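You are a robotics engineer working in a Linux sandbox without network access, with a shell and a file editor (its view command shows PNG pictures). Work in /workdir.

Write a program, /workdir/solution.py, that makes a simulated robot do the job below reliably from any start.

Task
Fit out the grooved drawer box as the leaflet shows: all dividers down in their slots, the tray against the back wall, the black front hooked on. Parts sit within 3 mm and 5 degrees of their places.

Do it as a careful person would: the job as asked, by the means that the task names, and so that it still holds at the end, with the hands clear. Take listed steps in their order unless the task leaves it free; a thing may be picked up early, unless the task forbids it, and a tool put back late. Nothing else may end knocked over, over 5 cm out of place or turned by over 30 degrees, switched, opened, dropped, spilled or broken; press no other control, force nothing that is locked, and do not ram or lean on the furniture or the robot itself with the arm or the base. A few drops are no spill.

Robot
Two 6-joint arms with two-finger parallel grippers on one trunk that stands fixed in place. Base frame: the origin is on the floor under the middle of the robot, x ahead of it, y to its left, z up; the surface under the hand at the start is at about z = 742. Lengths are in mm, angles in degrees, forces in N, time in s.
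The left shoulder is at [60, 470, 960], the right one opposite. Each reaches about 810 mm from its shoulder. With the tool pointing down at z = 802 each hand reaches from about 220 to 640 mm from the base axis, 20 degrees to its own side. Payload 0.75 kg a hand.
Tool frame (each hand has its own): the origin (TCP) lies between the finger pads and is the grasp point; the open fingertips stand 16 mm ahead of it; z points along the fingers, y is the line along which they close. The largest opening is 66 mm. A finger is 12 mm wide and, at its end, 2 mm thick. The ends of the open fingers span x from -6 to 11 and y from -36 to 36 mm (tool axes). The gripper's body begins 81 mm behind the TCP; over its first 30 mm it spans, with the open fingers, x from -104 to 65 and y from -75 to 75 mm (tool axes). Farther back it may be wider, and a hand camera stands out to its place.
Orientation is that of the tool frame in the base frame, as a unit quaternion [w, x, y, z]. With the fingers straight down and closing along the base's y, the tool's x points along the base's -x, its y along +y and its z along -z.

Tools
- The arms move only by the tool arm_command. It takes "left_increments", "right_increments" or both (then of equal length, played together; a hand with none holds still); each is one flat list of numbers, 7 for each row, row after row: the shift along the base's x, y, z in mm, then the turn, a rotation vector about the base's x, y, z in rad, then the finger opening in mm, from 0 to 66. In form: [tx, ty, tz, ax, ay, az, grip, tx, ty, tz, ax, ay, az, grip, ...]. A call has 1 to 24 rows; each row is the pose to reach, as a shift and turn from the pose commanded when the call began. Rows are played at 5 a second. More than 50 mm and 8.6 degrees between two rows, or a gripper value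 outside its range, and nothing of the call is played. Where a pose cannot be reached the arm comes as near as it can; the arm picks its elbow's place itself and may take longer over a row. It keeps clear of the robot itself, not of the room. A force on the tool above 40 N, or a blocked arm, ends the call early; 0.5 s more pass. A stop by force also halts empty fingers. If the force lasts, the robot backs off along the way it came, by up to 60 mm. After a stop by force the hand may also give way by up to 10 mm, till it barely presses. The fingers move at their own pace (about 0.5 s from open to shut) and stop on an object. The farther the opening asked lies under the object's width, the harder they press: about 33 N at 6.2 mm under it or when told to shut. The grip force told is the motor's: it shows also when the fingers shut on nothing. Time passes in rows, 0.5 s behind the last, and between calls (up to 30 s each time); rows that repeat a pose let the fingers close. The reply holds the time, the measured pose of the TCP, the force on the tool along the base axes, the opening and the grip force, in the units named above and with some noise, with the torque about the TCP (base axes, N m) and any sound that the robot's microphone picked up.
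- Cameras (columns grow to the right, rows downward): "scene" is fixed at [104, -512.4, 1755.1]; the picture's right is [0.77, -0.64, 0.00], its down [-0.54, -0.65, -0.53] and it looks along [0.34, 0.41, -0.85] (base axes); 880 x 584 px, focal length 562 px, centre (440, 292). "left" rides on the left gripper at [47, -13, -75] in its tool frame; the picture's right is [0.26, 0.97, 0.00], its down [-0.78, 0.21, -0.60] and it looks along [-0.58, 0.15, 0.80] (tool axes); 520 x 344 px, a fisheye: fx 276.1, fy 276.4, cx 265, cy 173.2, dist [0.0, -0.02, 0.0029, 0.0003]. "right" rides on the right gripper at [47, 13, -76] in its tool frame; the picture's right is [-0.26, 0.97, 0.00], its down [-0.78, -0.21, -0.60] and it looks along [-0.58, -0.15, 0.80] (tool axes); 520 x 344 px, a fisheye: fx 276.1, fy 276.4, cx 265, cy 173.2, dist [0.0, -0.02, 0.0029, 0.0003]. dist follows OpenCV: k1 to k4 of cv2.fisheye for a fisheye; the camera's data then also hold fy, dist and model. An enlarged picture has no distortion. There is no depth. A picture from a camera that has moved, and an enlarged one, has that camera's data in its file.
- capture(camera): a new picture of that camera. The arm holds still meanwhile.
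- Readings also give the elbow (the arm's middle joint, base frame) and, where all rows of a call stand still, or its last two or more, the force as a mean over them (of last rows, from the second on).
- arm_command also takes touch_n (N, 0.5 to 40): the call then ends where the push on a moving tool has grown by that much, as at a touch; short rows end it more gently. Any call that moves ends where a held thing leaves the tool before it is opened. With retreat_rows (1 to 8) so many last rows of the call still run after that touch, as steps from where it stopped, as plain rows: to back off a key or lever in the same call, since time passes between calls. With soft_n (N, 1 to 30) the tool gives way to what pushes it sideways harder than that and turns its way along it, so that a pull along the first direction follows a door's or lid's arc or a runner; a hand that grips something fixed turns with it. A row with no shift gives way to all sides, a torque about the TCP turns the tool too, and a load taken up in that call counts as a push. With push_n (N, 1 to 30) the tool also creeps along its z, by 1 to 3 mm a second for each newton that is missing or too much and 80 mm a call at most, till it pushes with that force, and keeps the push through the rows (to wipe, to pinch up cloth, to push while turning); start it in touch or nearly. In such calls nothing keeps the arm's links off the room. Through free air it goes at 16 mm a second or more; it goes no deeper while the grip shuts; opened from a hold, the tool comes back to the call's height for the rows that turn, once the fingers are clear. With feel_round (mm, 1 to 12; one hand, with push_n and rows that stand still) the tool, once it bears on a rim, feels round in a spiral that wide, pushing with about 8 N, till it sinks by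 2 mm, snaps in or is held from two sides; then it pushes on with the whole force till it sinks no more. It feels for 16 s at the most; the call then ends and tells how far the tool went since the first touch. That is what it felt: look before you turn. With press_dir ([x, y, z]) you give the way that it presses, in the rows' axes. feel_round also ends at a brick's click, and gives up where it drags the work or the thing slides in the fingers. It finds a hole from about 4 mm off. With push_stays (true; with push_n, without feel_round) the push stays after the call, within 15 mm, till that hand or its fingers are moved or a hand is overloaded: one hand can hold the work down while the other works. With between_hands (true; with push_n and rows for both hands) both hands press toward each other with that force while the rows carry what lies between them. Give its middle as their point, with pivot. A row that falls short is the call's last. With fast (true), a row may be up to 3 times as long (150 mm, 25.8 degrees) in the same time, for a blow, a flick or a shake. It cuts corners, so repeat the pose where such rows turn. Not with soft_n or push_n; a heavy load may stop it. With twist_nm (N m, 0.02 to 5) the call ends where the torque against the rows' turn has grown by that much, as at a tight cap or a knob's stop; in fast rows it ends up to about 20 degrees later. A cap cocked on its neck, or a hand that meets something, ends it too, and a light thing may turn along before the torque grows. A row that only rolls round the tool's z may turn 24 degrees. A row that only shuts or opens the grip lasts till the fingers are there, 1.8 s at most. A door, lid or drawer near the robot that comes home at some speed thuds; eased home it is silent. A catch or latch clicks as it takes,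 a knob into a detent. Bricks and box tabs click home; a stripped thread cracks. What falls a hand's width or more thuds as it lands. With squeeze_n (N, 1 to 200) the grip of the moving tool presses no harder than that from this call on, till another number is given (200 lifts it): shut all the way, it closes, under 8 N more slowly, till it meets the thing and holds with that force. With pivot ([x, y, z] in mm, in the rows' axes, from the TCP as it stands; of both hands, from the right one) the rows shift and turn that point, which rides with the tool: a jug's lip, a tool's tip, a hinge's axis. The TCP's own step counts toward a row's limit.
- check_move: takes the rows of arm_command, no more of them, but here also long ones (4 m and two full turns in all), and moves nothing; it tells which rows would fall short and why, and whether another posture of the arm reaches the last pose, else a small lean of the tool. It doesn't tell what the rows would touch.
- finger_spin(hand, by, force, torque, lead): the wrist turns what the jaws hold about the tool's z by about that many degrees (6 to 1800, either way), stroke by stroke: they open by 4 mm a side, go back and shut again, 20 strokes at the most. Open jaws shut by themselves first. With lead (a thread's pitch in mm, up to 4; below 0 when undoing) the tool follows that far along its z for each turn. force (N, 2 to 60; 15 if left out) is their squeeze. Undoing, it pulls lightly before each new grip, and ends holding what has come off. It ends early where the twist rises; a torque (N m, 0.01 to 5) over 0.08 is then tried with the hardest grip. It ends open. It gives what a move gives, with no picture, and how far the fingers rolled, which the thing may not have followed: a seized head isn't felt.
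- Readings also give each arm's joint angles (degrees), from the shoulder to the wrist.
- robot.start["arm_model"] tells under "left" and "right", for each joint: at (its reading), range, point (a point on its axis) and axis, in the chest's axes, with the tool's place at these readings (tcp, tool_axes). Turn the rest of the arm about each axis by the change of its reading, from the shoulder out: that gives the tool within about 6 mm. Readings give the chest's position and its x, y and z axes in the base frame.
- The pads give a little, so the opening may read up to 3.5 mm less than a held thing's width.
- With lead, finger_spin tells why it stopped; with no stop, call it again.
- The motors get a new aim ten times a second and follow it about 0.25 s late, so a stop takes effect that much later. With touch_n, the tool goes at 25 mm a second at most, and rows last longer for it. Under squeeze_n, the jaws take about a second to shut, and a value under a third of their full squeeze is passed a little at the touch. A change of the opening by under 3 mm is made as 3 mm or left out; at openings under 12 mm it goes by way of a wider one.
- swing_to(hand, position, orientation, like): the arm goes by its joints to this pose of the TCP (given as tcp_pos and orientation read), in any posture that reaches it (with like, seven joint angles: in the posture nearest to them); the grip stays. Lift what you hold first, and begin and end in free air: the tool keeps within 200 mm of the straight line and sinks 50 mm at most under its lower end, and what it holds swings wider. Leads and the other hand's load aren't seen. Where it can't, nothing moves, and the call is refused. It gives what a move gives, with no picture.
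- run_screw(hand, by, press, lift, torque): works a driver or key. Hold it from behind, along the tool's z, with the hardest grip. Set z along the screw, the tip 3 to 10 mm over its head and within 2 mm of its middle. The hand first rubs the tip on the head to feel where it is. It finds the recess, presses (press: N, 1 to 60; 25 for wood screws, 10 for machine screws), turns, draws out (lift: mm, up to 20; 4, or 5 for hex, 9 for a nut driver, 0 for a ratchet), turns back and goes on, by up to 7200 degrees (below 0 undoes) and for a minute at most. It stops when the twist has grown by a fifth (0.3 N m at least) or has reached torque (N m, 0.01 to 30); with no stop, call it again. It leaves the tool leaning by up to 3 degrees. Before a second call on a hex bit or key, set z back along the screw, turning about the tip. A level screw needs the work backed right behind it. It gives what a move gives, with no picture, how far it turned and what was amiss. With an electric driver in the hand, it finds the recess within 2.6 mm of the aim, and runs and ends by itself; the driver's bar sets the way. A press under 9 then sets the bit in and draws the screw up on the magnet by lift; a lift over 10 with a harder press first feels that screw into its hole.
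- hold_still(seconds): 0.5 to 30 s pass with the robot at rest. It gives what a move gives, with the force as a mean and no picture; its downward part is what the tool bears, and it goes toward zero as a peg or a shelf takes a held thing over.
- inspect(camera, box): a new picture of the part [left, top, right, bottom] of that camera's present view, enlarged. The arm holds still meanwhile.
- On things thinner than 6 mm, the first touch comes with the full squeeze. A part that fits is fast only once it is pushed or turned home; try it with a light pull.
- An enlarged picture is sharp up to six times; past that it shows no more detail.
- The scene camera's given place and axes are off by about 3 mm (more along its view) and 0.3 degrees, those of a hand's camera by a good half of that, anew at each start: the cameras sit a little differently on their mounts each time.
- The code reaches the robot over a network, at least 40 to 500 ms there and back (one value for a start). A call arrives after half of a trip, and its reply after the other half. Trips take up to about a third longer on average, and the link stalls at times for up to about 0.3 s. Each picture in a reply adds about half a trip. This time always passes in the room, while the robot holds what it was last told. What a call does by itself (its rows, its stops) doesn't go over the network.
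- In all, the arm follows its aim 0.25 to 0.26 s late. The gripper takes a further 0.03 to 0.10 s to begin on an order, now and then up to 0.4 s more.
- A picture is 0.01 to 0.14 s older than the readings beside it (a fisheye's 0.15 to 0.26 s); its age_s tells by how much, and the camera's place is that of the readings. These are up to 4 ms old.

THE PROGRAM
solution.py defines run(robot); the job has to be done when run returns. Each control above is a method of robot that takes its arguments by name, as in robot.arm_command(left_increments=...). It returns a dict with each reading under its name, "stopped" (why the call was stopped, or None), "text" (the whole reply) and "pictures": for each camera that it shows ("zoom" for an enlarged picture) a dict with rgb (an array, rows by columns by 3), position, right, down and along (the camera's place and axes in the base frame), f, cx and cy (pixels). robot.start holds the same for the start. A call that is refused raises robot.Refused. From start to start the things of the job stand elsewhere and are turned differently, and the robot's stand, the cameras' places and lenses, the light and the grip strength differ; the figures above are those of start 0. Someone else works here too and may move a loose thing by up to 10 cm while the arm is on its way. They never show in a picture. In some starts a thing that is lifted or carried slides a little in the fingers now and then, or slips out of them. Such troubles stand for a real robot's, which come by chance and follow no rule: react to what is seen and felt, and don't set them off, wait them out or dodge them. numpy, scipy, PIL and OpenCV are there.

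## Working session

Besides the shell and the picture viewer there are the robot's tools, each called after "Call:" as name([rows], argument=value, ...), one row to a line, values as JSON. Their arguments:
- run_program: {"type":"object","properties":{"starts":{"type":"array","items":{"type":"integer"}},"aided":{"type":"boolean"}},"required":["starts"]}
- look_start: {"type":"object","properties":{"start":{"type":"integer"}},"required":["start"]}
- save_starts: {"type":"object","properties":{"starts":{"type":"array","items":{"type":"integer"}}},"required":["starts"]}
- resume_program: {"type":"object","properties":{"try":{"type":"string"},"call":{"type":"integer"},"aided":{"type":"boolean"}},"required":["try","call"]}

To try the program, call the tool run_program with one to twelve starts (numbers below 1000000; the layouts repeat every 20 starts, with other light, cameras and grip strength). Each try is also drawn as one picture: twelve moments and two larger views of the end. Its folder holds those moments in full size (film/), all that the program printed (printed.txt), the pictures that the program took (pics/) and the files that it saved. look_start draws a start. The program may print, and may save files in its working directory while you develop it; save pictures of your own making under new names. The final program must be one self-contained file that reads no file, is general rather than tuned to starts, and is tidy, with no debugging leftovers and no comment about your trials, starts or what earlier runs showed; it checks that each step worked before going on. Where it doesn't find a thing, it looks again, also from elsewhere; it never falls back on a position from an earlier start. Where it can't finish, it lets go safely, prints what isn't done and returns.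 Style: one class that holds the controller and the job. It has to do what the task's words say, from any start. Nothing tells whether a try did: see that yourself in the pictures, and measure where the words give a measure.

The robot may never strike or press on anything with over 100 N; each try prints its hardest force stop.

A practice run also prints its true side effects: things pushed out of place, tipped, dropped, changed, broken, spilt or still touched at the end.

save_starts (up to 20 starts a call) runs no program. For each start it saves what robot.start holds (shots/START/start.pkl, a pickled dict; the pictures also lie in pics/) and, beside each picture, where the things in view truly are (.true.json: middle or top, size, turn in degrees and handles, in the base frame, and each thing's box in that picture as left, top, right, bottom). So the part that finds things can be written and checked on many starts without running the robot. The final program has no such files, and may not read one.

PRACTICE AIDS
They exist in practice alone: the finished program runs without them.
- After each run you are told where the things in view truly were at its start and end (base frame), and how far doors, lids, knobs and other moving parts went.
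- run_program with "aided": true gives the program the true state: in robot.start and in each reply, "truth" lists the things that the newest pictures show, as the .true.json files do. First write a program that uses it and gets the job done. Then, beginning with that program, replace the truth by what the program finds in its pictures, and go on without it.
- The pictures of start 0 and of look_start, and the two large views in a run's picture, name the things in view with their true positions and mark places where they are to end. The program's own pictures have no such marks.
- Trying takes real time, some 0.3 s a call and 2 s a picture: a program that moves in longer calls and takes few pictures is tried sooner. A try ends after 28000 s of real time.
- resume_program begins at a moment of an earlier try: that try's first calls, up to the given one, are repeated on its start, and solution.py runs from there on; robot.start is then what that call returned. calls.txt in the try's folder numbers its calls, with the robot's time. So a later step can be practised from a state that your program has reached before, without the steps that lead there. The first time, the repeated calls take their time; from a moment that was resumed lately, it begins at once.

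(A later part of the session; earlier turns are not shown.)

```bash
cd /workdir/work; cat src/1_geometry.py src/2_things.py
```

```text
"""Fits out the grooved drawer box: dividers, tray, tray dividers and the hook-on front.

The parts are found by fitting their edges in enlarged pictures. One Kalman filter holds the
places of all things, the errors of the cameras and the errors of the arms' readings.
Lengths are in mm, angles in rad, poses are 4 x 4 matrices.
"""
from contextlib import suppress
from itertools import pairwise, product
from types import SimpleNamespace as Record

import cv2
import numpy as np
from scipy.linalg import block_diag
from scipy.sparse import coo_matrix
from scipy.sparse.csgraph import dijkstra
from scipy.spatial.transform import Rotation

DEG = np.pi / 180


# ---------------------------------------------------------------- poses and solids

def shift(x=0.0, y=0.0, z=0.0):
    M = np.eye(4)
    M[:3, 3] = x, y, z
    return M


def turn(axis, angle):
    """Turn about the axis 0, 1 or 2; an array of angles gives an array of poses."""
    M = np.tile(np.eye(4), np.shape(angle) + (1, 1))
    a, b = (axis + 1) % 3, (axis + 2) % 3
    M[..., a, a] = M[..., b, b] = np.cos(angle)
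    M[..., b, a] = np.sin(angle)
    M[..., a, b] = -np.sin(angle)
    return M


def pose(rotation, position):
    M = shift(*position)
    M[:3, :3] = rotation
    return M


def inverse(M):
    return pose(M[:3, :3].T, -M[:3, :3].T @ M[:3, 3])


def carry(M, points):
    return points @ np.swapaxes(M[..., :3, :3], -1, -2) + M[..., None, :3, 3]


def motion(twist, about=(0.0, 0.0, 0.0)):
    """The move that shifts a point by twist[:3] and turns about it by twist[3:]."""
    R = Rotation.from_rotvec(twist[3:]).as_matrix()
    return pose(R, about - R @ about + twist[:3])


def difference(A, B):
    """Shift and rotation vector that take pose B to pose A."""
    return np.r_[A[:3, 3] - B[:3, 3], Rotation.from_matrix(A[:3, :3] @ B[:3, :3].T).as_rotvec()]


def between(A, B, share):
    return motion(difference(B, A) * share, A[:3, 3]) @ A


def adjoint(M):
    A = np.zeros((6, 6))
    A[:3, :3] = A[3:, 3:] = M[:3, :3]
    A[:3, 3:] = np.cross(M[:3, 3], M[:3, :3].T).T
    return A


def spread(x, y, z, about_x, about_y, about_z):
    """Covariance of a pose, from deviations in mm and degrees."""
    return np.diag(np.square([x, y, z, about_x * DEG, about_y * DEG, about_z * DEG]))


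def unit(v):
    return v / (np.linalg.norm(v, axis=-1, keepdims=True) + 1e-12)


def cuboids(rows):
    return np.array(rows, float).reshape(-1, 3, 2)


def corners(solids):
    return np.array([c for solid in solids for c in product(*solid)])


def ring(x_range, y_range, z=0.0):
    """Points all round a level rectangle."""
    xs, ys = (np.linspace(*span, int(np.ptp(span) / 14) + 2) for span in (x_range, y_range))
    points = np.array(list(product(xs, ys, [z])))
    return points[np.isin(points[:, 0], x_range) | np.isin(points[:, 1], y_range)]


def blocks(solids, M, grow=0.0):
    """Cuboids at a pose, each as the 3 x 5 array [rotation into it | offset | half size]."""
    out = np.zeros((len(solids), 3, 5))
    out[:, :, :4] = inverse(M)[:3]
    out[:, :, 3] -= solids.mean(2)
    out[:, :, 4] = np.diff(solids)[..., 0] / 2 + grow
    return out


def within(points, solid):
    flat = points @ solid[:, :, :3].reshape(-1, 3).T
    return flat.reshape(points.shape[:-1] + (len(solid), 3)) + solid[:, :, 3]


def gap(points, solid):
    """Distance from each point to the nearest block, negative inside."""
    d = np.abs(within(points, solid)) - solid[:, :, 4]
    return (np.linalg.norm(np.maximum(d, 0), axis=-1) + np.minimum(d.max(-1), 0)).min(-1)


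def hidden(eye, points, solid):
    p = within(points, solid)
    way = within(eye, solid) - p + 1e-9
    a, b = (-solid[:, :, 4] - p) / way, (solid[:, :, 4] - p) / way
    enter, leave = np.minimum(a, b).max(-1), np.maximum(a, b).min(-1)
    return ((leave > enter) & (leave > 0) & (enter < 1)).any(-1)


def skin(solids, pitch):
    """Points all over the surfaces of some cuboids."""
    found = []
    for solid in solids:
        points = np.array(list(product(*(np.linspace(*span, int(np.ptp(span) / pitch) + 2) for span in solid))))
        found.append(points[(points[..., None] == solid).any((1, 2))])
    return np.concatenate(found)


def relief(solid):
    """The height of the blocks over the table, in cells of 2 mm."""
    heights = np.full((800, 500), TABLE, np.float32)
    tops = [(corners([np.c_[-block[:, 4], block[:, 4]]]) - block[:, 3]) @ block[:, :3] for block in solid]
    for points in sorted(tops, key=lambda points: points[:, 2].max()):
        hull = cv2.convexHull(np.int32(np.stack(cells_of(points)[::-1], -1)))
        cv2.fillConvexPoly(heights, hull, max(TABLE, float(points[:, 2].max())))
    return heights


def cells_of(points):
    x, y = np.moveaxis(np.rint(points[..., :2] / 2).astype(int), -1, 0)
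    return np.clip(y + 400, 0, 799), np.clip(x, 0, 499)


def shape(solids, cuts=(), colour=None, creases=(1,), shortest=5.0, bevel=0.4, bulk=(), tip=None, **more):
    """A body of cuboids less cuts, with sample points along its edges.

    creases tells which edges count, by the quarters of space that are filled around them, and
    bevel how blunt they are; bulk takes up room but has no straight edges; tip is one of the two
    points that go in first, if these are not the lower corners.
    """
    solids, cuts = cuboids(solids), cuboids(cuts)
    ticks = [np.unique(np.concatenate([solids, cuts])[:, a]) for a in range(3)]
    cells = np.stack(np.meshgrid(*[(t[1:] + t[:-1]) / 2 for t in ticks], indexing="ij"), -1)
    inside = [((cells[..., None, :] > s[:, :, 0]) & (cells[..., None, :] < s[:, :, 1]))
              .all(-1).any(-1) for s in (solids, cuts)]
    filled = np.pad(inside[0] & ~inside[1], 1).astype(int)
    samples = [np.zeros((0, 8))]
    for a, b, c in (0, 1, 2), (1, 0, 2), (2, 0, 1):
        f = filled.transpose(a, b, c)
        crease = np.isin(f[:, 1:, 1:] + f[:, :-1, 1:] + f[:, 1:, :-1] + f[:, :-1, :-1], creases)
        for j, k in zip(*np.nonzero(crease.any(0))):
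            for low, high in ticks[a][np.nonzero(np.diff(crease[:, j, k]))[0]].reshape(-1, 2):
                if high - low < shortest:
                    continue
                count = max(1, round((high - low - 4) / 8))
                pitch = (high - low - 4) / count
                rows = np.zeros((count, 8))
                rows[:, a] = low + 2 + (np.arange(count) + 0.5) * pitch
                rows[:, b], rows[:, c], rows[:, 3 + a] = ticks[b][j], ticks[c][k], pitch / 2
                rows[:, 6:] = 1 / np.sqrt(count), bevel
                samples.append(rows)
    tips = np.multiply(tip or (solids[:, 0].max(), 0, 0), [[-1, 1, 1], [1, 1, 1]])
    return Record(solids=np.concatenate([solids, cuboids(bulk)]), edges=np.concatenate(samples),
                  colour=colour, height=solids[:, 2].max(), tips=tips, **more)


def carry_edges(M, edges):
    """Edge samples are rows of point, half the stretch of edge it stands for, weight and bevel."""
    return np.c_[carry(M, edges[:, :3]), edges[:, 3:6] @ M[:3, :3].T, edges[:, 6:]]


# ---------------------------------------------------------------- the things of the job

TABLE, MAT = 740.0, 742.0
TABLE_TOP = cuboids([0, 1500, -1500, 1500, 700, TABLE])
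SEARCH_GRID = np.array(list(product(range(260, 741, 20), range(-680, 681, 20), [TABLE + 25])))
LANE = 110 / 3
HALF_TURN = turn(2, np.pi)
UP = np.array([0, 0, 1.0])
STRADDLE, LET_GO = 27, 14

# Mean and deviation of log brightness, log red/green and log green/blue, against the table's.
COLOURS = {"yellow": ([0.35, 0.06, 0.35], [0.35, 0.07, 0.12]),
           "brown": ([-0.2, 0.08, -0.08], [0.35, 0.06, 0.07]),
           "cream": ([0.8, -0.07, -0.03], [0.3, 0.08, 0.11]),
           "black": ([-0.85, -0.15, -0.32], [0.6, 0.07, 0.09])}


def slot(middle, width=7.0):
    return middle - width / 2, middle + width / 2


def holder(inner, outer, half, height, slots):
    """A plate with two slotted rails."""
    return shape([[-outer - 2, outer + 2, -half, half, 0, 8], [-outer, -inner, -half, half, 0, height],
                  [inner, outer, -half, half, 0, height]],
                 [[-outer, outer, *span, 8, height] for span in slots], sided=False)


def holds(spots, depth, easy, thickness=6.0, side=0.0, way=UP, slants=(0,)):
    """Where the fingertips may take a part: along it, below its top and off its middle plane.

    easy is the distance from the middle at which its weight begins to twist it in the fingers,
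    way is the side from which they come, and slants are the degrees that it may tip in its holder.
    """
    return Record(spots=spots, depth=depth, easy=easy, thickness=thickness, side=side, way=way,
                  slants=np.array(slants), opening=min(thickness + STRADDLE, 66))


BOX = shape([[-172, 172, -122, 122, 0, 8], [-172, -160, -122, 122, 0, 85],
             [160, 172, -122, 122, 0, 85], [-172, 172, -122, -110, 0, 85],
             [-172, 172, 110, 122, 0, 85]],
            [[-165, 165, *slot(y), 8, 85] for y in (-LANE, LANE)]
            + [[*slot(x), 0, 115, 8, 85] for x in (-96, 32, 96)]
            + [[*slot(x), -115, 0, 8, 85] for x in (-32, 32, 96)]
            + [[-172, -160, *slot(y, 22), 81, 85] for y in (-75, 75)],
            "yellow", creases=(1, 3), shortest=7.5, sided=True, holds=holds([], 20, 0, 12))
LONG = shape([[-164, 164, -3, 3, 0, 42]], [[*slot(x), -3, 3, 21, 42] for x in (-96, -32, 32, 96)],
             "brown", shortest=7.5, sided=False, entry=77, snug=68,
             holds=holds([-76, -64, -52, -12, 0, 12, 52, 64, 76], 19, 70))
CROSS = shape([[-114, 114, -3, 3, 0, 42]], [[*slot(x), -3, 3, 0, 21] for x in (-LANE, LANE)],
              "cream", sided=False, entry=77, snug=68,
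              holds=holds(range(-84, 85, 7), 19, 80))
SHORT = shape([[-73.5, 73.5, -3, 3, 0, 42]], [[*slot(-3.7), -3, 3, 0, 21]],
              "cream", sided=True, entry=77, snug=17,
              holds=holds(range(-49, 50, 7), 19, 70))
TRAY = shape([[-108.5, 108.5, -55, 55, 0, 4], [-108.5, 108.5, -55, -47, 0, 30],
              [-108.5, 108.5, 47, 55, 0, 30], [-108.5, -101.5, -55, 55, 0, 30],
              [101.5, 108.5, -55, 55, 0, 30]], [[*slot(x), -51, 51, 4, 30] for x in (-35, 35)],
             "brown", creases=(1, 3), shortest=7.5, sided=False, entry=35, snug=-np.inf,
             holds=holds([-16, -8, 0, 8, 16], 20, 30, 8, -51))
SMALL = shape([[-50.5, 50.5, -3, 3, 0, 26]], [], "cream", sided=False, entry=26, snug=18,
              holds=holds(range(-21, 22, 7), 14, 40, slants=(0, -9, 9, -18, 18)))
FRONT = shape([[-135, 135, -8.3, 8.3, 0, 115]]
              + [[*slot(x, 20.4), *rest] for x in (-75, 75)
                 for rest in ([8.3, 10.3, 82, 101.5], [8.3, 25.5, 79, 82], [22.5, 25.5, 64, 82])],
              [], "black", bevel=0.8, bulk=[-14, 14, -29, -8, 43, 71], tip=(75, 22.5, 64),
              sided=True, entry=19, snug=2.6, holds=holds([-16, -8, 0, 8, 16], 22, 14, 18))
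KNOB = 29, 14, 30.0  # how far it stands out, how deep it is taken and how wide it is in the fingers
RACK = holder(46, 66, 125, 22, [slot(y, 8) for y in range(-105, 106, 42)])
STAND = holder(14, 32, 42, 15, [slot(y, 9) for y in (-22, 22)])
REST = holder(108, 128, 30, 28, [slot(0, 20)])

HOLDERS = {"divider rack": RACK, "front holder": REST, "small holder": STAND}

# In the leaflet's order: shape, holder, place in the holder, what it goes into, its seat there.
ACROSS = turn(2, np.pi / 2)
PARTS = {name: Record(shape=form, holder=holder, stored=stored, host=host, seat=seat)
         for name, form, holder, stored, host, seat in [
    ("long divider 1", LONG, "divider rack", shift(0, -105, 8), "box", shift(0, -LANE, 8)),
    ("long divider 2", LONG, "divider rack", shift(0, -63, 8), "box", shift(0, LANE, 8)),
    ("cross divider 1", CROSS, "divider rack", shift(0, -21, 8), "box", shift(96, 0, 8) @ ACROSS),
    ("cross divider 2", CROSS, "divider rack", shift(0, 21, 8), "box", shift(32, 0, 8) @ ACROSS),
    ("short divider 1", SHORT, "divider rack", shift(0, 63, 8), "box",
     shift(-32, -40.4, 8) @ ACROSS.T),
    ("short divider 2", SHORT, "divider rack", shift(0, 105, 8), "box",
     shift(-96, 40.4, 8) @ ACROSS),
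    ("tray", TRAY, None, None, "box", shift(105, 0, 50) @ ACROSS.T),
    ("tray divider 1", SMALL, "small holder", shift(0, 22, 8), "tray", shift(-35, 0, 4) @ ACROSS),
    ("tray divider 2", SMALL, "small holder", shift(0, -22, 8), "tray", shift(35, 0, 4) @ ACROSS),
    ("front", FRONT, "front holder", shift(0, 0, 8), "box", shift(-181.6, 0, 2) @ ACROSS.T)]}


# ---------------------------------------------------------------- the arms

HANDS = "left", "right"
SHOULDER = {"left": np.array([60.0, 470, 960]), "right": np.array([60.0, -470, 960])}
ELBOW, FOREARM, WRIST = np.array([59.55, 0, 300]), 300.0, 199.8
FINGERTIP = shift(z=16)
DOWN = turn(1, np.pi)
REACH = 596.0
LOWEST = np.array([-165, -95, 5, -120, 12, -168]) * DEG
HIGHEST = np.array([165, 68, 170, 120, 123, 168]) * DEG
# How far each joint hangs off its command, and how far friction lets it trail to either side.
SAG = np.array([0, 1.1, 0.45, 0, 0, 0]) * DEG
FRICTION = np.array([0.17, 0.75, 0.38, 0.25, 0.25, 0.25]) * DEG
LEAST_STEP = np.array([0.06, 0.08, 0.07, 0.12, 0.1, 0.12]) * DEG

MOUNTING = cuboids([[-250, 180, -600, 600, 790, 835], [-20, 160, 370, 570, 835, 990],
                    [-20, 160, -570, -370, 835, 990], [-260, -160, -50, 50, 835, 1700]])
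UPPER_ARM = cuboids([[-25, 25, -45, 45, -20, 70], [-18, 18, -18, 18, 70, 250],
                     [-25, 90, -50, 50, 240, 330]])
LOWER_ARM = cuboids([[-25, 25, -50, 50, -25, 70], [-18, 18, -18, 18, 70, 150],
                     [-28, 28, -42, 42, 150, 322]])
GRIPPER = cuboids([[-34, 34, -36, 36, -210, -133], [-44, 16, -25, 25, -135, -99],
                   [-118, -40, -24, 24, -138, -92], [-24, 24, -76, 76, -103, -72]])
LENS = cuboids([20, 62, -26, 26, -94, -68])
BODY_POINTS = np.concatenate([corners(GRIPPER), corners(LENS)]
                             + [ring(x, y, z[1]) for x, y, z in (*GRIPPER[2:], *LENS)])


def links(hand, q):
    """The poses behind each of the six joints."""
    steps = (shift(*SHOULDER[hand]) @ turn(2, q[0]), turn(1, q[1]), shift(*ELBOW) @ turn(1, q[2]),
             shift(z=FOREARM) @ turn(2, q[3]), turn(1, q[4]), turn(2, q[5]))
    out = [steps[0]]
    for step in steps[1:]:
        out.append(out[-1] @ step)
    return out


def forward(hand, q):
    return links(hand, q)[-1] @ shift(z=WRIST)


def wrist_of(M):
    return M[..., :3, 3] - WRIST * M[..., :3, 2]


def joints(hand, M):
    """Joint angles for tool poses; out of reach, the arm is stretched toward them."""
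    w = wrist_of(M) - SHOULDER[hand]
    upper = np.linalg.norm(ELBOW)
    d = np.clip(np.linalg.norm(w, axis=-1), 20, upper + FOREARM - 1)
    kink = np.arctan2(ELBOW[0], ELBOW[2])
    waist = np.arctan2(w[..., 1], w[..., 0])
    lean = (np.arctan2(np.hypot(w[..., 0], w[..., 1]), w[..., 2]) - kink
            - np.arccos((upper ** 2 + d ** 2 - FOREARM ** 2) / (2 * upper * d)))
    bend = kink + np.arccos((d ** 2 - upper ** 2 - FOREARM ** 2) / (2 * upper * FOREARM))
    W = turn(1, -lean - bend) @ turn(2, -waist) @ M
    return np.stack([waist, lean, bend, np.arctan2(W[..., 1, 2], W[..., 0, 2]),
                     np.arccos(np.clip(W[..., 2, 2], -1, 1)),
                     np.arctan2(W[..., 2, 1], -W[..., 2, 0])], -1)


def row_share(A, B):
    """The step between two tool poses, in the longest steps that a row may take."""
    step = difference(B, A)
    return max(np.linalg.norm(step[:3]) / 47, np.linalg.norm(step[3:]) / 0.142)


def stretch_cost(distance):
    """Grows as the wrist comes near the end of its reach."""
    return np.where(distance < REACH, (np.maximum(distance - 555, 0) / 25) ** 2, np.inf)


def crowding(room):
    """Grows as a gap gets narrow."""
    return np.where(room > 2.5, (np.maximum(8 - room, 0) / 5) ** 2, np.inf)


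def finger_size(back):
    """Half width, inner face and outer face of a finger, so far behind its tip."""
    return min(6 + 0.33 * back, 29), 0.09 * back, min(2 + 0.38 * back, 28)


def finger_solids(opening):
    rows = []
    for near, far in (0, 14), (14, 28), (28, 46), (46, 88):
        half, _, outer = finger_size(far)
        rows += [[-half, half, *sorted(side * (opening / 2 + np.array([0.09 * near, outer]))),
                  16 - far, 16 - near] for side in (1, -1)]
    return cuboids(rows)


def hand_points(opening):
    points = []
    for back in 0, 6, 12, 18, 25, 32, 40, 52, 66:
        half, inner, outer = finger_size(back)
        points += [[x, side * (opening / 2 + y), 16 - back]
                   for x, y, side in product((-half, half), (inner, outer), (1, -1))]
    return np.concatenate([points, BODY_POINTS])


def released(opening):
    """The opening at which the fingers are clear of what they held, in the open."""
    return np.clip(opening + LET_GO, 33, 66)


def other_hand(hand):
    return HANDS[hand == "left"]


def raised(hand, tool, lift, reach):
    """The tool pose lifted, and drawn toward the shoulder till the wrist is within that reach."""
    w = wrist_of(tool) + [0, 0, lift] - SHOULDER[hand]
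    out = np.hypot(w[0], w[1])
    share = min(1.0, np.sqrt(max(reach ** 2 - w[2] ** 2, 250 ** 2)) / out) if lift else 1.0
    return shift(*w[:2] * (share - 1), lift) @ tool


def workable(hand, tools):
    """Cost of tool poses for an arm; infinite beyond its reach or its joints' range."""
    q = joints(hand, tools)
    cost = stretch_cost(np.linalg.norm(wrist_of(tools) - SHOULDER[hand], axis=-1))
    return np.where(((q > LOWEST) & (q < HIGHEST)).all(-1), cost, np.inf)


def grips(spots, side, height, tilts):
    """Tool poses that pinch an upright wall from above, leaning along it; with spot and lean."""
    rows = np.array(list(product(spots, np.multiply(tilts, DEG), (0, np.pi))))
    tools = turn(1, rows[:, 1]) @ DOWN @ turn(2, rows[:, 2]) @ inverse(FINGERTIP)
    tools[:, :3, 3] += rows[:, :1] * [1, 0, 0] + [0, side, height]
    return tools, rows[:, 0], rows[:, 1]


def pinches(form, slants=(0,)):
    """Every way to pinch a part: by its faces from any edge, by its edges or knob from a face.

    Each is a hold with its tool poses and their costs; slants roll the hand out of true.
    """
    hold, middle, end = form.holds, form.height / 2, form.solids[:, 0].max()
    kinds = [(facing, hold.spots, middle, hold.depth, hold.thickness)
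             for facing in (np.eye(4), HALF_TURN if hold.side else turn(0, np.pi))]
    if not hold.side:
        kinds += [(turn(1, a * DEG), [0], end, 25, hold.thickness) for a in (90, -90)]
    if form is FRONT:
        kinds += [(turn(0, 90 * DEG), [0], *KNOB)]
    elif not hold.side:
        kinds += [(turn(0, a * DEG), hold.spots, 3, depth, form.height)
                  for a, depth in product((90, -90), (5, 12))]
    found = []
    for (facing, spots, top, depth, thickness), slant in product(kinds, slants):
        if not slant or thickness == hold.thickness:
            tools, _, lean = grips(spots, 0, -depth / 2, range(-40, 41, 20))
            place = shift(z=middle) @ facing @ shift(0, hold.side, top - depth / 2)
            slanted = place @ turn(0, slant * DEG)
            pinch = holds(spots, depth, hold.easy, thickness, way=slanted[:3, 2])
            pinch.grips, pinch.true = slanted @ tools, place @ tools
            reach = np.abs((pinch.true @ FINGERTIP)[:, 0, 3])
            pinch.costs = (reach / hold.easy) ** 2 + (lean / (35 * DEG)) ** 2 + (slant / 25) ** 2 + 4 / depth
            found.append(pinch)
    return found


def end_regions(form):
    """The corners of the spaces round a part's ends that are looked at closely; one if it is short."""
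    (_, end), across, (_, top) = np.c_[corners(form.solids).min(0), corners(form.solids).max(0)]
    spans = [(-end - 20, 80 - end), (end - 80, end + 20)] if end > 80 else [(-end - 20, end + 20)]
    return [corners([[span, across + [-15, 15], (-20, top)]]) for span in spans]


def seat_in_box(name):
    plan = PARTS[name]
    return plan.seat if plan.host == "box" else PARTS[plan.host].seat @ plan.seat


def fitted_before(name):
    """The box and the parts that go in before this one, as blocks in the box's frame."""
    earlier = list(PARTS)[:list(PARTS).index(name)]
    return np.concatenate([blocks(BOX.solids, np.eye(4))]
                          + [blocks(PARTS[part].shape.solids, seat_in_box(part)) for part in earlier])


def seat_room(name, tools):
    """For grips on a part, the room that the fingers have in its seat; none unless they come from above."""
    points = hand_points(PARTS[name].shape.holds.thickness + LET_GO)
    room = gap(carry(seat_in_box(name) @ tools, points), fitted_before(name)).min(1)
    return np.where((tools[:, 2, 2] < -0.45) & (np.abs(tools[:, 1, 1]) > 0.95), room, -99)
```

```bash
cd /workdir/work; cat src/3_pictures.py src/4_state.py
```

```text
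# ---------------------------------------------------------------- pictures

def camera_pose(picture):
    axes = np.array([picture["right"], picture["down"], picture["along"]]).T
    return pose(Rotation.from_matrix(axes).as_matrix(), picture["position"])


def lens_pixels(lens, local):
    """Pixels in a camera's own, unenlarged picture of points in its frame."""
    side = np.hypot(local[:, 0], local[:, 1]) + 1e-9
    angle = np.arctan2(side, local[:, 2])
    if lens.get("dist") is None:
        radius = np.tan(np.minimum(angle, 1.4))
    else:
        radius = angle * np.polyval([*lens["dist"][::-1], 1], np.minimum(angle, 1.3) ** 2)
    return local[:, :2] * (lens["f"] * radius / side)[:, None] + [lens["cx"], lens["cy"]]


def in_frame(lens, local):
    u = lens_pixels(lens, local)
    return ((u > 2) & (u < np.array(lens["rgb"].shape[1::-1]) - 2)).all(-1)


def make_view(camera, picture, M):
    rgb = picture["rgb"]
    image = cv2.GaussianBlur(np.log(rgb.astype(np.float32) + 25), (0, 0), 0.9)
    angle, strength = gradients(image, 0.8)
    grain = np.median(strength)
    low = max(0.01, 2.2 * grain) * 1e4
    ridge = cv2.Canny((strength * np.cos(angle) * 1e4).astype(np.int16),
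                      (strength * np.sin(angle) * 1e4).astype(np.int16),
                      low, 1.8 * low, L2gradient=True) > 0
    return Record(camera=camera, pose=M, rgb=rgb, image=image, ridge=ridge, angle=angle,
                  distance=ridge_distances(ridge, angle), faint=max(0.012, 2 * grain), f=picture["f"],
                  size=np.array(rgb.shape[1::-1]), centre=np.array([picture["cx"], picture["cy"]]) - 0.5)


def ridge_distances(ridge, angle):
    """For each of twelve directions, how far each pixel is from an edge that runs that way."""
    return np.stack([cv2.distanceTransform(
        np.uint8(~ridge | (np.abs(np.sin(angle - k * np.pi / 12)) > 0.26)), cv2.DIST_L2, 3)
        for k in range(12)])


def gradients(image, blur):
    gx, gy = (cv2.Sobel(image, cv2.CV_32F, *order) / 8 for order in ((1, 0), (0, 1)))
    xx, yy, xy = (cv2.GaussianBlur(a.sum(-1), (0, 0), blur) for a in (gx * gx, gy * gy, gx * gy))
    return np.arctan2(2 * xy, xx - yy) / 2, np.sqrt(np.hypot(xx - yy, 2 * xy))


def pixels(view, points):
    local = (points - view.pose[:3, 3]) @ view.pose[:3, :3]
    return local[..., :2] / np.maximum(local[..., 2:], 1) * view.f + view.centre


def in_picture(view, u, border=0):
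    return ((u >= border) & (u <= view.size - 1 - border)).all(-1)


def edge_slopes(eye, edges, about):
    """How far a twist about a point moves each edge sample across its line of sight."""
    normal = unit(np.cross(edges[:, 3:6], edges[:, :3] - eye))
    return np.c_[normal, np.cross(edges[:, :3] - about, normal)]


def edge_pixels(view, edges):
    """Pixel, half stretch, normal and pixels per mm of each edge sample."""
    points, stretch = edges[:, :3], edges[:, 3:6]
    u = pixels(view, points)
    along = pixels(view, points + stretch) - u
    normal = unit(along[:, ::-1] * [-1, 1])
    across = pixels(view, points + edge_slopes(view.pose[:3, 3], edges, 0)[:, :3]) - u
    scale = (across * normal).sum(1)
    return u, along, normal * np.sign(scale)[:, None], np.abs(scale) + 1e-6


def edge_offsets(view, edges, slack):
    """For each sample the offset in mm of the best edge near it, its worth, and the tolerance."""
    u, along, normal, scale = edge_pixels(view, edges)
    tolerance = np.maximum(1.0, edges[:, 7] * scale)
    reach = int(2.5 * slack * np.median(tolerance)) + 3
    steps = np.arange(-reach, reach + 1)
    grid = (u[:, None, None] + steps[:, None, None] * normal[:, None, None]
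            + np.linspace(-0.85, 0.85, 7)[:, None] * along[:, None, None]).astype(np.float32)
    profile = cv2.remap(view.image, grid.reshape(len(u), -1, 2), None, cv2.INTER_LINEAR,
                        borderMode=cv2.BORDER_REPLICATE).reshape(len(u), -1, 7, 3).mean(2)
    slope = np.linalg.norm(profile[:, 2:] - profile[:, :-2], axis=-1) / 2
    a, b, c = slope[:, :-2], slope[:, 1:-1], slope[:, 2:]
    peak = (b > a) & (b >= c)
    offset = steps[2:-2] + peak * 0.5 * (a - c) / np.minimum(a - 2 * b + c, -1e-9)
    worth = (peak * b ** 2 / (b ** 2 + view.faint ** 2)
             / (1 + (offset / (slack * tolerance[:, None])) ** 2) ** 2)
    best = np.arange(len(u)), worth.argmax(1)
    return offset[best] / scale, worth[best], tolerance / scale


def rough_fit(sights, about, prior, rng):
    """Random search, coarse to fine, for the twist that lays the samples on the pictures' edges.

    Each sight is a view with the edge samples that it should show.
    """
    root = 1.2 * np.linalg.cholesky(prior + 1e-12 * np.eye(6))
    probes, slopes = [], []
    for view, edges in sights:
        some = edges[rng.permutation(len(edges))[:220 // len(sights)]]
        _, _, normal, scale = edge_pixels(view, some)
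        finest = max(1.2, np.median(some[:, 7] * scale))
        slopes.append(edge_slopes(view.pose[:3, 3], some, about) @ root * scale[:, None] / finest)
        probes.append(Record(view=view, arms=np.float32(some[:, :3] - about), finest=finest,
                             way=np.rint(np.arctan2(*normal.T[::-1]) / (np.pi / 12)).astype(int) % 12,
                             share=some[:, 6] * len(edges) / len(some)))
    slopes, share = np.concatenate(slopes), np.concatenate([probe.share for probe in probes])
    power, axes = np.linalg.eigh(slopes.T @ slopes / len(slopes))
    swing = np.sqrt(np.maximum(power, 1e-9))
    if swing[-1] < 0.7:
        return np.zeros(6)

    def distances(z):
        twist = z @ root.T
        turns, out = Rotation.from_rotvec(twist[:, 3:]).as_matrix(), []
        for probe in probes:
            view, to_camera = probe.view, inverse(probe.view.pose)
            local = (probe.arms @ np.float32(to_camera[:3, :3] @ turns).swapaxes(1, 2)
                     + np.float32(carry(to_camera, about + twist[:, :3]))[:, None])
            u = np.rint(local[..., :2] / np.maximum(local[..., 2:], 1) * view.f + view.centre)
            x, y = np.clip(u, 0, view.size - 1).astype(int).transpose(2, 0, 1)
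            out.append(np.where(in_picture(view, u), view.distance[probe.way, y, x], 99) / probe.finest)
        return np.concatenate(out, 1)

    def ranking(tolerance):
        return np.argsort(0.004 * (z * z).sum(1) - 1 / (1 + (d / tolerance) ** 2) @ share / share.sum())

    coarsest = max(1.5, 0.25 * np.cbrt(np.maximum(swing[-3:], 0.8).prod()))
    large = coarsest > 2
    z = rng.normal(size=(3000 if large else 600, 6))
    z[0] = 0
    d = distances(z)
    for k, tolerance in enumerate(np.geomspace(coarsest, 1, 14 if large else 7)):
        keep = ranking(tolerance)[:max(8, int(60 * 0.82 ** k))]
        z, d = z[keep], d[keep]
        steps = rng.normal(size=(250, 6)) * rng.uniform(0.2, 1, (250, 1))
        fresh = z[rng.integers(len(z), size=250)] + steps * np.minimum(0.5, tolerance / swing) @ axes.T
        z, d = np.concatenate([z, fresh]), np.concatenate([d, distances(fresh)])
    return root @ z[ranking(1)[0]]


def fine_fit(sights, about, prior, twist):
    """Refines a twist; gives it with the information that each view holds and a score."""
    pull = np.linalg.inv(prior + 1e-12 * np.eye(6))
    for slack in 2.0, 1.4, 1.0, 1.0, 1.0:
        information, push, worths = [], -pull @ twist, []
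        for view, edges in sights:
            moved = carry_edges(motion(twist, about), edges)
            offset, worth, tolerance = edge_offsets(view, moved, slack)
            slopes = edge_slopes(view.pose[:3, 3], moved, about + twist[:3])
            weighted = slopes.T * worth * edges[:, 6] / (0.7 * tolerance) ** 2
            information.append(weighted @ slopes)
            push += weighted @ offset
            worths.append(np.c_[worth, edges[:, 6]])
        step = np.linalg.solve(sum(information) + pull, push)
        turned = Rotation.from_rotvec(step[3:]) * Rotation.from_rotvec(twist[3:])
        twist = np.r_[twist[:3] + step[:3], turned.as_rotvec()]
    worth, weight = np.concatenate(worths).T
    return Record(twist=twist, views=[view for view, _ in sights], information=information,
                  surprise=twist @ pull @ twist, count=len(worth), score=np.average(worth, weights=weight))


def likeliest(views, form, poses, rng):
    """Breeds from many poses of a shape the one whose edges lie best on those of the pictures."""
    edges, middle = form.edges[::1 + len(form.edges) // 100], shift(z=form.height / 2)
    length = form.solids[:, 0].max()
    for k, tolerance in enumerate(np.geomspace(5, 1, 10)):
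        if k:
            steps = (rng.normal(size=(400, 6)) * rng.random((400, 1)) * tolerance
                     * [3, 1, 1, 3 / form.height, 1 / length, 1 / length])
            poses = np.concatenate([poses, poses[rng.integers(len(poses), size=400)] @ middle
                                    @ np.array([motion(step) for step in steps]) @ inverse(middle)])
        scores = np.zeros(len(poses))
        for view in views:
            u = pixels(view, carry(poses, edges[:, :3]))
            along = pixels(view, carry(poses, edges[:, :3] + edges[:, 3:6])) - u
            way = np.rint(np.arctan2(along[..., 0], -along[..., 1]) / (np.pi / 12)).astype(int) % 12
            x, y = np.moveaxis(np.clip(np.rint(u), 0, view.size - 1).astype(int), -1, 0)
            scale = view.f / np.linalg.norm(poses[0, :3, 3] - view.pose[:3, 3])
            miss = view.distance[way, y, x] / (tolerance * scale)
            scores += in_picture(view, u) / (1 + miss ** 2) @ edges[:, 6]
        poses = poses[np.argsort(-scores)[:int(100 * 0.75 ** k)]]
    return poses[0]


def plan_view(view, height, low, high, pitch):
    """The picture as seen from straight above, on the level plane at that height."""
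    x, y = np.meshgrid(np.arange(low[0], high[0], pitch), np.arange(low[1], high[1], pitch))
    points = np.stack([x, y, np.full_like(x, height)], -1)
    u = pixels(view, points).astype(np.float32)
    blur = 0.4 * pitch * view.f / np.linalg.norm(points.mean((0, 1)) - view.pose[:3, 3])
    rgb = cv2.GaussianBlur(view.rgb.astype(np.float32), (0, 0), blur)
    return points, cv2.remap(rgb, u, None, cv2.INTER_LINEAR, borderMode=cv2.BORDER_REPLICATE)


def tones(rgb):
    r, g, b = np.moveaxis(np.log(rgb + 8), -1, 0)
    return np.stack([g, r - g, g - b], -1)


def largest(mask):
    """The largest connected patch of a mask, without its fringe."""
    count, labels, stats, _ = cv2.connectedComponentsWithStats(cv2.erode(np.uint8(mask), np.ones((2, 2))))
    return labels == (1 + stats[1:, cv2.CC_STAT_AREA].argmax() if count > 1 else -1)


def sightings(view, pieces, base, low, high, shown):
    """The likeliest level places of a set of (shape, pose), by the edges and colour of its top.

    shown tells for a grid of points which of them the picture shows.
    """
    pitch = 2.5
    outline = np.concatenate([carry(M, corners(form.solids)) for form, M in pieces])
    top, radius = outline[:, 2].max(), int(np.hypot(*outline[:, :2].T).max() / pitch) + 3
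    points, rgb = plan_view(view, base + top, np.subtract(low, radius * pitch),
                            np.add(high, radius * pitch), pitch)
    angle, strength = gradients(np.log(rgb + 25), 1.0)
    strength = strength / (strength + 0.04)
    colours = sorted({form.colour for form, _ in pieces})
    tone = tones(rgb) - view.table
    layers = [strength * np.cos(2 * angle), strength * np.sin(2 * angle)]
    for mean, deviation in (COLOURS[colour] for colour in colours):
        layers.append(np.exp(-0.5 * (((tone - mean) / deviation) ** 2).sum(-1)))
    layers = np.float32(np.dstack(layers) * shown(points)[..., None])
    scores, yaws = [], np.arange(0, 360, 3) * DEG
    for yaw in yaws:
        pattern = np.zeros((len(colours) + 2, 2 * radius + 1, 2 * radius + 1), np.float32)
        count = 0
        for form, M in pieces:
            edges = carry_edges(turn(2, yaw) @ M, form.edges)
            edges = edges[edges[:, 2] > top - 2]
            x, y = np.rint(edges[:, :2].T / pitch + radius).astype(int)
            twice = 2 * np.arctan2(edges[:, 3], -edges[:, 4])
            np.add.at(pattern, (0, y, x), np.cos(twice))
            np.add.at(pattern, (1, y, x), np.sin(twice))
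            count += len(edges)
            for solid in form.solids:
                face = carry(turn(2, yaw) @ M, corners([solid]))
                if face[:, 2].max() > top - 0.5:
                    hull = cv2.convexHull(np.int32(np.rint(face[:, :2] / pitch + radius)))
                    cv2.fillConvexPoly(pattern[2 + colours.index(form.colour)], hull, 1)
        pattern[:2] *= 1.5 / count
        pattern[2:] /= pattern[2:].sum()
        scores.append(cv2.matchTemplate(layers, np.dstack(pattern), cv2.TM_CCORR))
    best, way = np.max(scores, 0), np.argmax(scores, 0)
    found = []
    for _ in range(3):
        row, column = np.unravel_index(best.argmax(), best.shape)
        place = shift(*points[row + radius, column + radius, :2], base)
        found.append((best[row, column], place @ turn(2, yaws[way[row, column]])))
        cv2.circle(best, (int(column), int(row)), 8, -1, -1)
    return found


# ---------------------------------------------------------------- the controller and the job

ARM_SLACK = spread(0.9, 0.9, 0.9, 0.25, 0.25, 0.25)
JOINT_ERRORS = np.diag(np.square([0.8, 0.8, 1.0, 2.5, 2.5, 2.5]) * DEG ** 2)
STANDING = spread(8, 8, 0.4, 0.15, 0.15, 3)
NUDGED = spread(1.5, 1.5, 0.1, 0.03, 0.03, 0.4)
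MOVED = spread(45, 45, 0, 0, 0, 12)
PLAY = spread(1.5, 0.6, 0.2, 0.7, 0.1, 0.3)
CARRIED = spread(0.1, 0.05, 0.1, 0.05, 0.1, 0.05)
TOUCHED = spread(0.3, 0.15, 1.0, 0.4, 2.5, 0.2)
SLID = spread(7, 0.5, 7, 1.5, 12, 0.5)
ALONG = spread(8, 0.5, 0.3, 2, 0.3, 0.3)
FALLEN = spread(8, 2, 2, 8, 2, 2)
GRIPPED = spread(2.5, 1.5, 2.5, 2.5, 2.5, 1)
SLOT_LIMITS = (-1.2, -0.7, -0.6), (1.2, 0.7, np.inf)
NOT_FOUND = shift(z=-1000)
WORTH_A_MOVE = 1.5
BEAR = 6.0  # how far under a face the soft arm is aimed to bear on it
MAT_ROOM = 130.0  # how far the box may come toward the robot with its middle still on the mat
POOR_FIT, SURE_FIT = 0.4, 0.55


class DrawerFitter:
    """Looks, plans and moves. A RuntimeError from any step means that the job cannot go on."""

    def __init__(self, robot):
        self.robot = robot
        self.rng = np.random.default_rng(0)
        self.frames, self.cov = {}, np.zeros((0, 0))
        self.arms, self.lenses = {}, {}
        self.done = []
        self.nearest = None
        self.misses, self.fallen = 0, None
        self.fixtures = blocks(np.concatenate([TABLE_TOP, MOUNTING]), np.eye(4))
        pictures = robot.start["pictures"]
        self.lenses["scene"] = pictures["scene"]
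        self.add("scene", None, camera_pose(pictures["scene"]), spread(4, 4, 7, 0.35, 0.35, 0.35))
        for hand in HANDS:
            tool = self.read_tool(robot.start, hand)
            mount = inverse(tool) @ camera_pose(pictures[hand])
            self.arms[hand] = Record(q=joints(hand, tool), command=tool, adrift=True, onward=None,
                                     posture=robot.start[hand + "_joint angles"], grip=66.0,
                                     opening=66.0, sag=SAG.copy(), friction=FRICTION.copy())
            self.lenses[hand + " camera"] = pictures[hand]
            self.add(hand + " base", None, np.eye(4), spread(2, 2, 2, 0.08, 0.08, 0.1))
            self.add(hand + " joints", hand + " base", np.zeros(6), JOINT_ERRORS)
            self.add(hand, hand + " joints", np.eye(4), ARM_SLACK)
            self.add(hand + " camera", hand, mount, spread(2, 2, 2, 0.25, 0.25, 0.25))
        for name, form in {"box": BOX, "tray": TRAY, **HOLDERS}.items():
            self.add(name, None, NOT_FOUND, STANDING, form)
        for name, plan in PARTS.items():
            if plan.holder:
                self.add(name, plan.holder, plan.stored, PLAY, plan.shape)
            self.frames[name].origin = plan.holder, self.frames[name].local

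    # ------------------------------------------------------------ what is known

    def add(self, name, parent, local, doubt, form=None):
        """Enters a frame with its pose in its parent's, or forgets what was known of it."""
        if name not in self.frames:
            self.frames[name] = Record(at=slice(len(self.cov), len(self.cov) + 6), shape=form, side=0.0)
            self.cov = block_diag(self.cov, doubt)
        frame = self.frames[name]
        frame.parent, frame.local = parent, local
        self.cov[frame.at] = self.cov[:, frame.at] = 0
        self.cov[frame.at, frame.at] = doubt

    def locate(self, name):
        """The pose of a frame, and the twist that each unknown gives it."""
        if name is None:
            return np.eye(4), np.zeros((6, len(self.cov)))
        frame = self.frames[name]
        M, J = self.locate(frame.parent)
        if frame.local.ndim == 2:
            M = M @ frame.local
            J[:, frame.at] = adjoint(M)
            return M, J
        hand = name.split()[0]
        chain = [M @ link for link in links(hand, self.arms[hand].q + frame.local)]
        J[:, frame.at] = np.transpose([adjoint(link)[:, 3 + axis]
                                       for link, axis in zip(chain, (2, 1, 1, 2, 1, 2))])
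        return chain[-1] @ shift(z=WRIST), J

    def where(self, name):
        return self.locate(name)[0]

    def correct(self, change):
        for frame in self.frames.values():
            step = change[frame.at]
            frame.local = frame.local @ motion(step) if frame.local.ndim == 2 else frame.local + step

    def transform(self, name, rows):
        """Replaces a frame's unknowns by these combinations of all unknowns."""
        A = np.eye(len(self.cov))
        A[self.frames[name].at] = rows
        self.cov = A @ self.cov @ A.T

    def attach(self, name, parent, turned=np.eye(4)):
        """From now on the thing goes with another parent; its axes may be turned as well."""
        (M, J), (P, K) = self.locate(name), self.locate(parent)
        M = M @ turned
        self.transform(name, adjoint(inverse(M)) @ (J - K))
        self.frames[name].parent, self.frames[name].local = parent, inverse(P) @ M

    def turn_round(self, name):
        self.attach(name, self.frames[name].parent, HALF_TURN)
        self.frames[name].side *= -1

    def about_grip(self, name, doubt):
        """The doubt of a held thing is given at the fingertips, that of any other at its own foot."""
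        frame = self.frames[name]
        if frame.parent not in HANDS:
            return doubt
        A = adjoint(inverse(frame.local) @ FINGERTIP)
        return A @ doubt @ A.T

    def loosen(self, name, doubt):
        at = self.frames[name].at
        self.cov[at, at] += self.about_grip(name, doubt)

    def things(self, without=()):
        return [name for name, frame in self.frames.items() if frame.shape and name not in without]

    def held(self, hand):
        return next((name for name in self.things() if self.frames[name].parent == hand), None)

    def members(self, name):
        """A holder is seen by the parts that stand in it."""
        if name in HOLDERS:
            return [part for part in self.things() if self.frames[part].parent == name]
        return [name]

    def supports(self, name):
        """What a thing stands in, from the table up, and the thing itself."""
        parent = self.frames[name].parent
        return [name] if parent in (None, *HANDS) else [*self.supports(parent), name]

    def assembly(self, base="box"):
        """A standing thing with all that is in it or on it."""
        return [name for name in self.things() if self.supports(name)[0] == base]

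    def outline(self, names):
        return np.concatenate([carry(self.where(part), corners(self.frames[part].shape.solids))
                               for name in names for part in self.members(name)])

    def solids(self, names, grow=0.0):
        return np.concatenate([np.zeros((0, 3, 5))] + [
            blocks(self.frames[name].shape.solids, self.where(name), grow) for name in names])

    def arm_solids(self, hand, tool=None, grow=0.0, lens=True):
        tool = self.where(hand) if tool is None else tool
        chain = links(hand, joints(hand, tool))
        fingers = finger_solids(self.arms[hand].opening)
        return np.concatenate([blocks(UPPER_ARM, chain[1], grow), blocks(LOWER_ARM, chain[2], grow),
                               blocks(GRIPPER, tool, grow), blocks(LENS[:int(lens)], tool, grow),
                               blocks(fingers, tool, grow / 2)])

    def surroundings(self, without):
        return np.concatenate([self.fixtures, self.solids(self.things(without))])

    def obstacles(self, hand):
        return np.concatenate([self.surroundings([self.held(hand)]),
                               self.arm_solids(other_hand(hand), grow=15)])

    def clearance(self, hand, tools, solid, opening=None):
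        """For each tool pose, the least gap from the arm and its load to these blocks."""
        points = hand_points(self.arms[hand].opening if opening is None else opening)
        load = self.held(hand)
        if load:
            frame = self.frames[load]
            points = np.concatenate([points, carry(frame.local, frame.shape.edges[::3, :3])])
        q = joints(hand, tools)
        forearm = (shift(*SHOULDER[hand]) @ turn(2, q[:, 0]) @ turn(1, q[:, 1]) @ shift(*ELBOW)
                   @ turn(1, q[:, 2]))
        points = np.concatenate([carry(tools, points), carry(forearm, corners(LOWER_ARM))], 1)
        return np.array([gap(row, solid).min() for row in points])
```

```bash
cd /workdir/work; cat src/5_motion.py; sed -n 120,200p dev.py
```

```text
    # ------------------------------------------------------------ moving

    @staticmethod
    def read_tool(reply, hand):
        w, x, y, z = reply[hand + "_orientation"]
        return pose(Rotation.from_quat([x, y, z, w]).as_matrix(), reply[hand + "_tcp_pos"])

    def note(self, reply):
        """Takes in a reply's readings; tells whether the call ran to its end.

        The farther a hand went, the less its local error holds.
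        """
        for hand, arm in self.arms.items():
            tool = self.read_tool(reply, hand)
            step = difference(tool, forward(hand, arm.q))
            arm.q, arm.opening = joints(hand, tool), reply[hand + "_opening"]
            arm.posture = reply[hand + "_joint angles"]
            keep = np.exp(-0.005 - np.linalg.norm(step[:3]) / 250 - np.linalg.norm(step[3:]) / 0.8)
            frame = self.frames[hand]
            frame.local = between(np.eye(4), frame.local, keep)
            self.transform(hand, keep * np.eye(len(self.cov))[frame.at])
            self.loosen(hand, (1 - keep ** 2) * ARM_SLACK)
        return not reply["stopped"] and "out of reach" not in reply["text"]

    def rest(self, seconds=0.5):
        self.note(self.robot.hold_still(seconds=seconds))
        self.check_loads()

    def check_loads(self):
        """Fingers that have shut on a part have lost it: that interrupts the step at hand."""
        for hand, arm in self.arms.items():
            name = self.held(hand)
            if name and arm.opening < 2:
                self.attach(name, None)
                raise InterruptedError(hand)

    def anchor(self, hand):
        """After a stop the commanded pose is unknown: sets it anew, where the hand is."""
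        arm = self.arms[hand]
        arm.command = forward(hand, arm.q - arm.sag)
        x, y, z, w = Rotation.from_matrix(arm.command[:3, :3]).as_quat().tolist()
        try:
            arm.adrift = not self.note(self.robot.swing_to(
                hand=hand, position=arm.command[:3, 3].tolist(), orientation=[w, x, y, z], like=arm.posture))
        except self.robot.Refused:
            pass

    def increments(self, hand, tools):
        arm = self.arms[hand]
        return [float(value) for M in tools for value in (*difference(M, arm.command), arm.grip)]

    def play(self, rows):
        """Sends rows of commanded joint angles, equally many for each hand; False if stopped."""
        stops = [[self.arms[hand].command, *(forward(hand, q) for q in path)] for hand, path in rows.items()]
        poses = []
        for now, then in pairwise(zip(*stops)):
            count = 1 + int(max(row_share(a, b) for a, b in zip(now, then)))
            poses += [[between(a, b, k / count) for a, b in zip(now, then)] for k in range(1, count + 1)]
        for first in range(0, len(poses), 24):
            paths = dict(zip(rows, zip(*poses[first:first + 24])))
            ran = self.note(self.robot.arm_command(**{
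                hand + "_increments": self.increments(hand, path) for hand, path in paths.items()}))
            for hand, path in paths.items():
                arm = self.arms[hand]
                arm.command = path[-1]
                if not ran:
                    arm.command, arm.adrift, arm.onward = forward(hand, arm.q - arm.sag), True, None
            if not ran:
                self.rest()
                return False
            self.check_loads()
        return True

    def aim(self, hand, tools):
        """The joint readings at which the tool truly has these poses."""
        base, offsets, slack = (self.frames[hand + part].local for part in (" base", " joints", ""))
        return joints(hand, inverse(base) @ tools @ inverse(slack)) - offsets

    def follow(self, paths, learn=True, pause=True):
        """Goes through joint readings, leading each joint by its friction while it has to move.

        Without a pause, the joints stay under their lead, and the next path goes on from this one.
        """
        rows, ways = {}, {}
        for hand, path in paths.items():
            arm = self.arms[hand]
            if arm.adrift:
                self.anchor(hand)
            way, idle, rows[hand] = np.zeros(6), np.zeros(6), []
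            last = arm.q if arm.onward is None else arm.onward
            for q in [*path, path[-1], path[-1]][:len(path) + 2 * pause]:
                moved = np.abs(q - last) > LEAST_STEP
                way, last = np.where(moved, np.sign(q - last), way), np.where(moved, q, last)
                idle = (idle + 1) * ~moved
                rows[hand].append(q - arm.sag + way * arm.friction * (idle < 3))
            rows[hand].append(path[-1] - arm.sag if pause else rows[hand][-1])
            ways[hand], arm.onward = way, None if pause else path[-1]
        if not self.play(rows):
            return False
        for hand, way in ways.items() if learn else ():
            arm = self.arms[hand]
            short = (paths[hand][-1] - arm.q) * np.abs(way)
            usual = np.clip(short, -0.35 * DEG, 0.35 * DEG)
            arm.sag = np.clip(arm.sag - 0.2 * usual - 0.8 * (short - usual),
                              SAG - 2 * FRICTION, SAG + 2.5 * FRICTION)
            least = 0.75 * FRICTION + 0.25 * np.maximum(arm.sag - SAG, 0) * (SAG > 0)
            arm.friction = np.clip(arm.friction + 0.15 * usual * way, least, 2 * FRICTION)
        return True

    def glide(self, hand, goal, pace=8.0, learn=True):
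        """Moves the tool straight to a pose, by so many mm a row."""
        start = self.where(hand)
        way = difference(goal, start)
        count = int(max(np.linalg.norm(way[:3]), 200 * np.linalg.norm(way[3:])) / pace) + 1
        tools = np.array([between(start, goal, k / count) for k in range(1, count + 1)])
        return self.follow({hand: self.aim(hand, tools)}, learn)

    def settle(self, hand, goal, tolerance, points=FINGERTIP[None, :3, 3], tries=5):
        """Corrects in free air until points of the tool are that near their places, sideways."""
        for _ in range(tries):
            miss = np.abs(carry(self.where(hand), points) - carry(goal, points))
            if np.hypot(miss[:, 0], miss[:, 1]).max() < tolerance and miss[:, 2].max() < 2 * tolerance:
                return True
            self.glide(hand, goal)
        return False

    def jaws(self, hand, opening):
        arm = self.arms[hand]
        if abs(arm.grip - opening) >= 3:
            arm.grip = float(opening)
            self.play({hand: [joints(hand, arm.command)] * 3})
        return arm.opening

    def route(self, hand, goal):
        """The joint path to a pose that is short and keeps clear, and its least gap on the way."""
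        start, solid, routes = self.where(hand), self.obstacles(hand), []
        for lift, reach in [(0, 600), *product((40, 80, 130, 200), (590, 520, 440))]:
            stops = [start, raised(hand, start, lift, reach), raised(hand, goal, lift, reach), goal]
            stops = self.aim(hand, np.array(stops))
            stops[1:3] = np.clip(stops[1:3], np.minimum(LOWEST + 0.03, stops[::3]),
                                 np.maximum(HIGHEST - 0.03, stops[::3]))
            path = [stops[0]]
            for a, b in zip(stops, stops[1:]):
                count = int(np.abs((b - a) * [18, 18, 12, 9, 9, 9]).sum() * 0.9) + 1
                path += [a + (b - a) * k / count for k in range(1, count + 1)]
            tools = np.array([self.frames[hand + " base"].local
                              @ forward(hand, q + self.frames[hand + " joints"].local) for q in path])
            gaps = self.clearance(hand, tools, solid)
            ends = np.minimum(*(np.linalg.norm(tools[:, :3, 3] - end[:3, 3], axis=1) * 0.5 + edge
                                for end, edge in ((start, gaps[0]), (goal, gaps[-1]))))
            lack = np.maximum(np.minimum(ends, 35) - gaps, 0).max()
            routes.append((len(path) + 3 * lack, lack, path[1:]))
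            if lack == 0 and not lift:
                break
        return min(routes, key=lambda option: option[0])[1:]

    def travel(self, hand, goal, make_way=True):
        """Takes the hand through free air to a pose; an empty other hand makes way."""
        other = other_hand(hand)
        for _ in range(3):
            path = self.route(hand, goal)[1]
            gaps = self.clearance(hand, np.array([forward(hand, q) for q in path]), self.arm_solids(other))
            crowded = min(gaps[-1], gaps.min() + max(43 - gaps[0], 0)) < 40
            if make_way and crowded and self.arms[other].grip > 0:
                self.travel(other, self.parking(other), make_way=False)
                path = self.route(hand, goal)[1]
            if self.follow({hand: path}, learn=False):
                if np.abs(self.arms[hand].q - path[-1]).max() < 4 * DEG:
                    return True
                self.arms[hand].adrift = True
        return False

    def parking(self, hand):
        """A pose off the table in which the arm hides the least from the scene camera."""
        out = np.sign(SHOULDER[hand][1])
        table = np.array(list(product(range(300, 701, 50), range(-600, 601, 60), [780.0])))
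        options = []
        for waist, lean in product((-75, -45, 25, 55, 85), (-25, 10)):
            tool = forward(hand, np.array([out * waist, lean, 100 - lean, 0, 80, 0]) * DEG)
            tool = shift(z=1020 - tool[2, 3]) @ tool
            shade = hidden(self.where("scene")[:3, 3], table, self.arm_solids(hand, tool, 15)).sum()
            options.append((shade + (8 if waist < 0 else 0) + abs(waist - 40) / 30, tool))
        return min(options, key=lambda option: option[0])[1]

    def park(self, hand):
        self.travel(hand, self.parking(hand))

    run=tape.rundir(run); calls,F=tape.files(run); S=pickle.load(open(f'{run}/fits/s{n}.pkl','rb'))
    first=calls[0][2] if calls[0][2].get('pictures') else pickle.load(open(run+'/first.pkl','rb'))
    f=m.DrawerFitter(R(start=first)); f.first=first
    f.cov=S['cov']; f.done=S['done']; f.fixtures=S['fixtures']; f.nearest=S["mat"]
    for h in m.HANDS: vars(f.arms[h]).update(vars(S['arms'][h]))
    shapes={'box':m.BOX,**m.HOLDERS,**{k:v.shape for k,v in m.PARTS.items()}}
    f.frames={k:R(**{**v,'shape':shapes.get(k)}) for k,v in S['frames'].items()}
    for k,p in m.PARTS.items():
        if not hasattr(f.frames[k],'origin'): f.frames[k].origin=(p.holder,p.stored if p.holder else m.NOT_FOUND)
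    f.fallen=S.get('fallen',False)
    views=[]; base=calls[0][1].get('base',0)
    for k,cam,foc,c in S['views']:
        v=m.make_view(cam,{**calls[k-base][2]['pictures']['zoom'],'rgb':np.array(Image.open(F[k-base]).convert('RGB'))},f.where(cam)); v.n=k; views.append(v)
    return f,views,S['names']
def resume(robot,run,n,call,path='/workdir/work/main.py'):
    import shutil; shutil.copy(path,'main.py')
    m=load('main.py'); instrument(m); f,views,names=restore(m,run,n); f.robot=Tap(robot,call); pickle.dump(f.first,open('first.pkl','wb'))
    f.study(views,names); return m,f
if __name__=='__main__': build()
```

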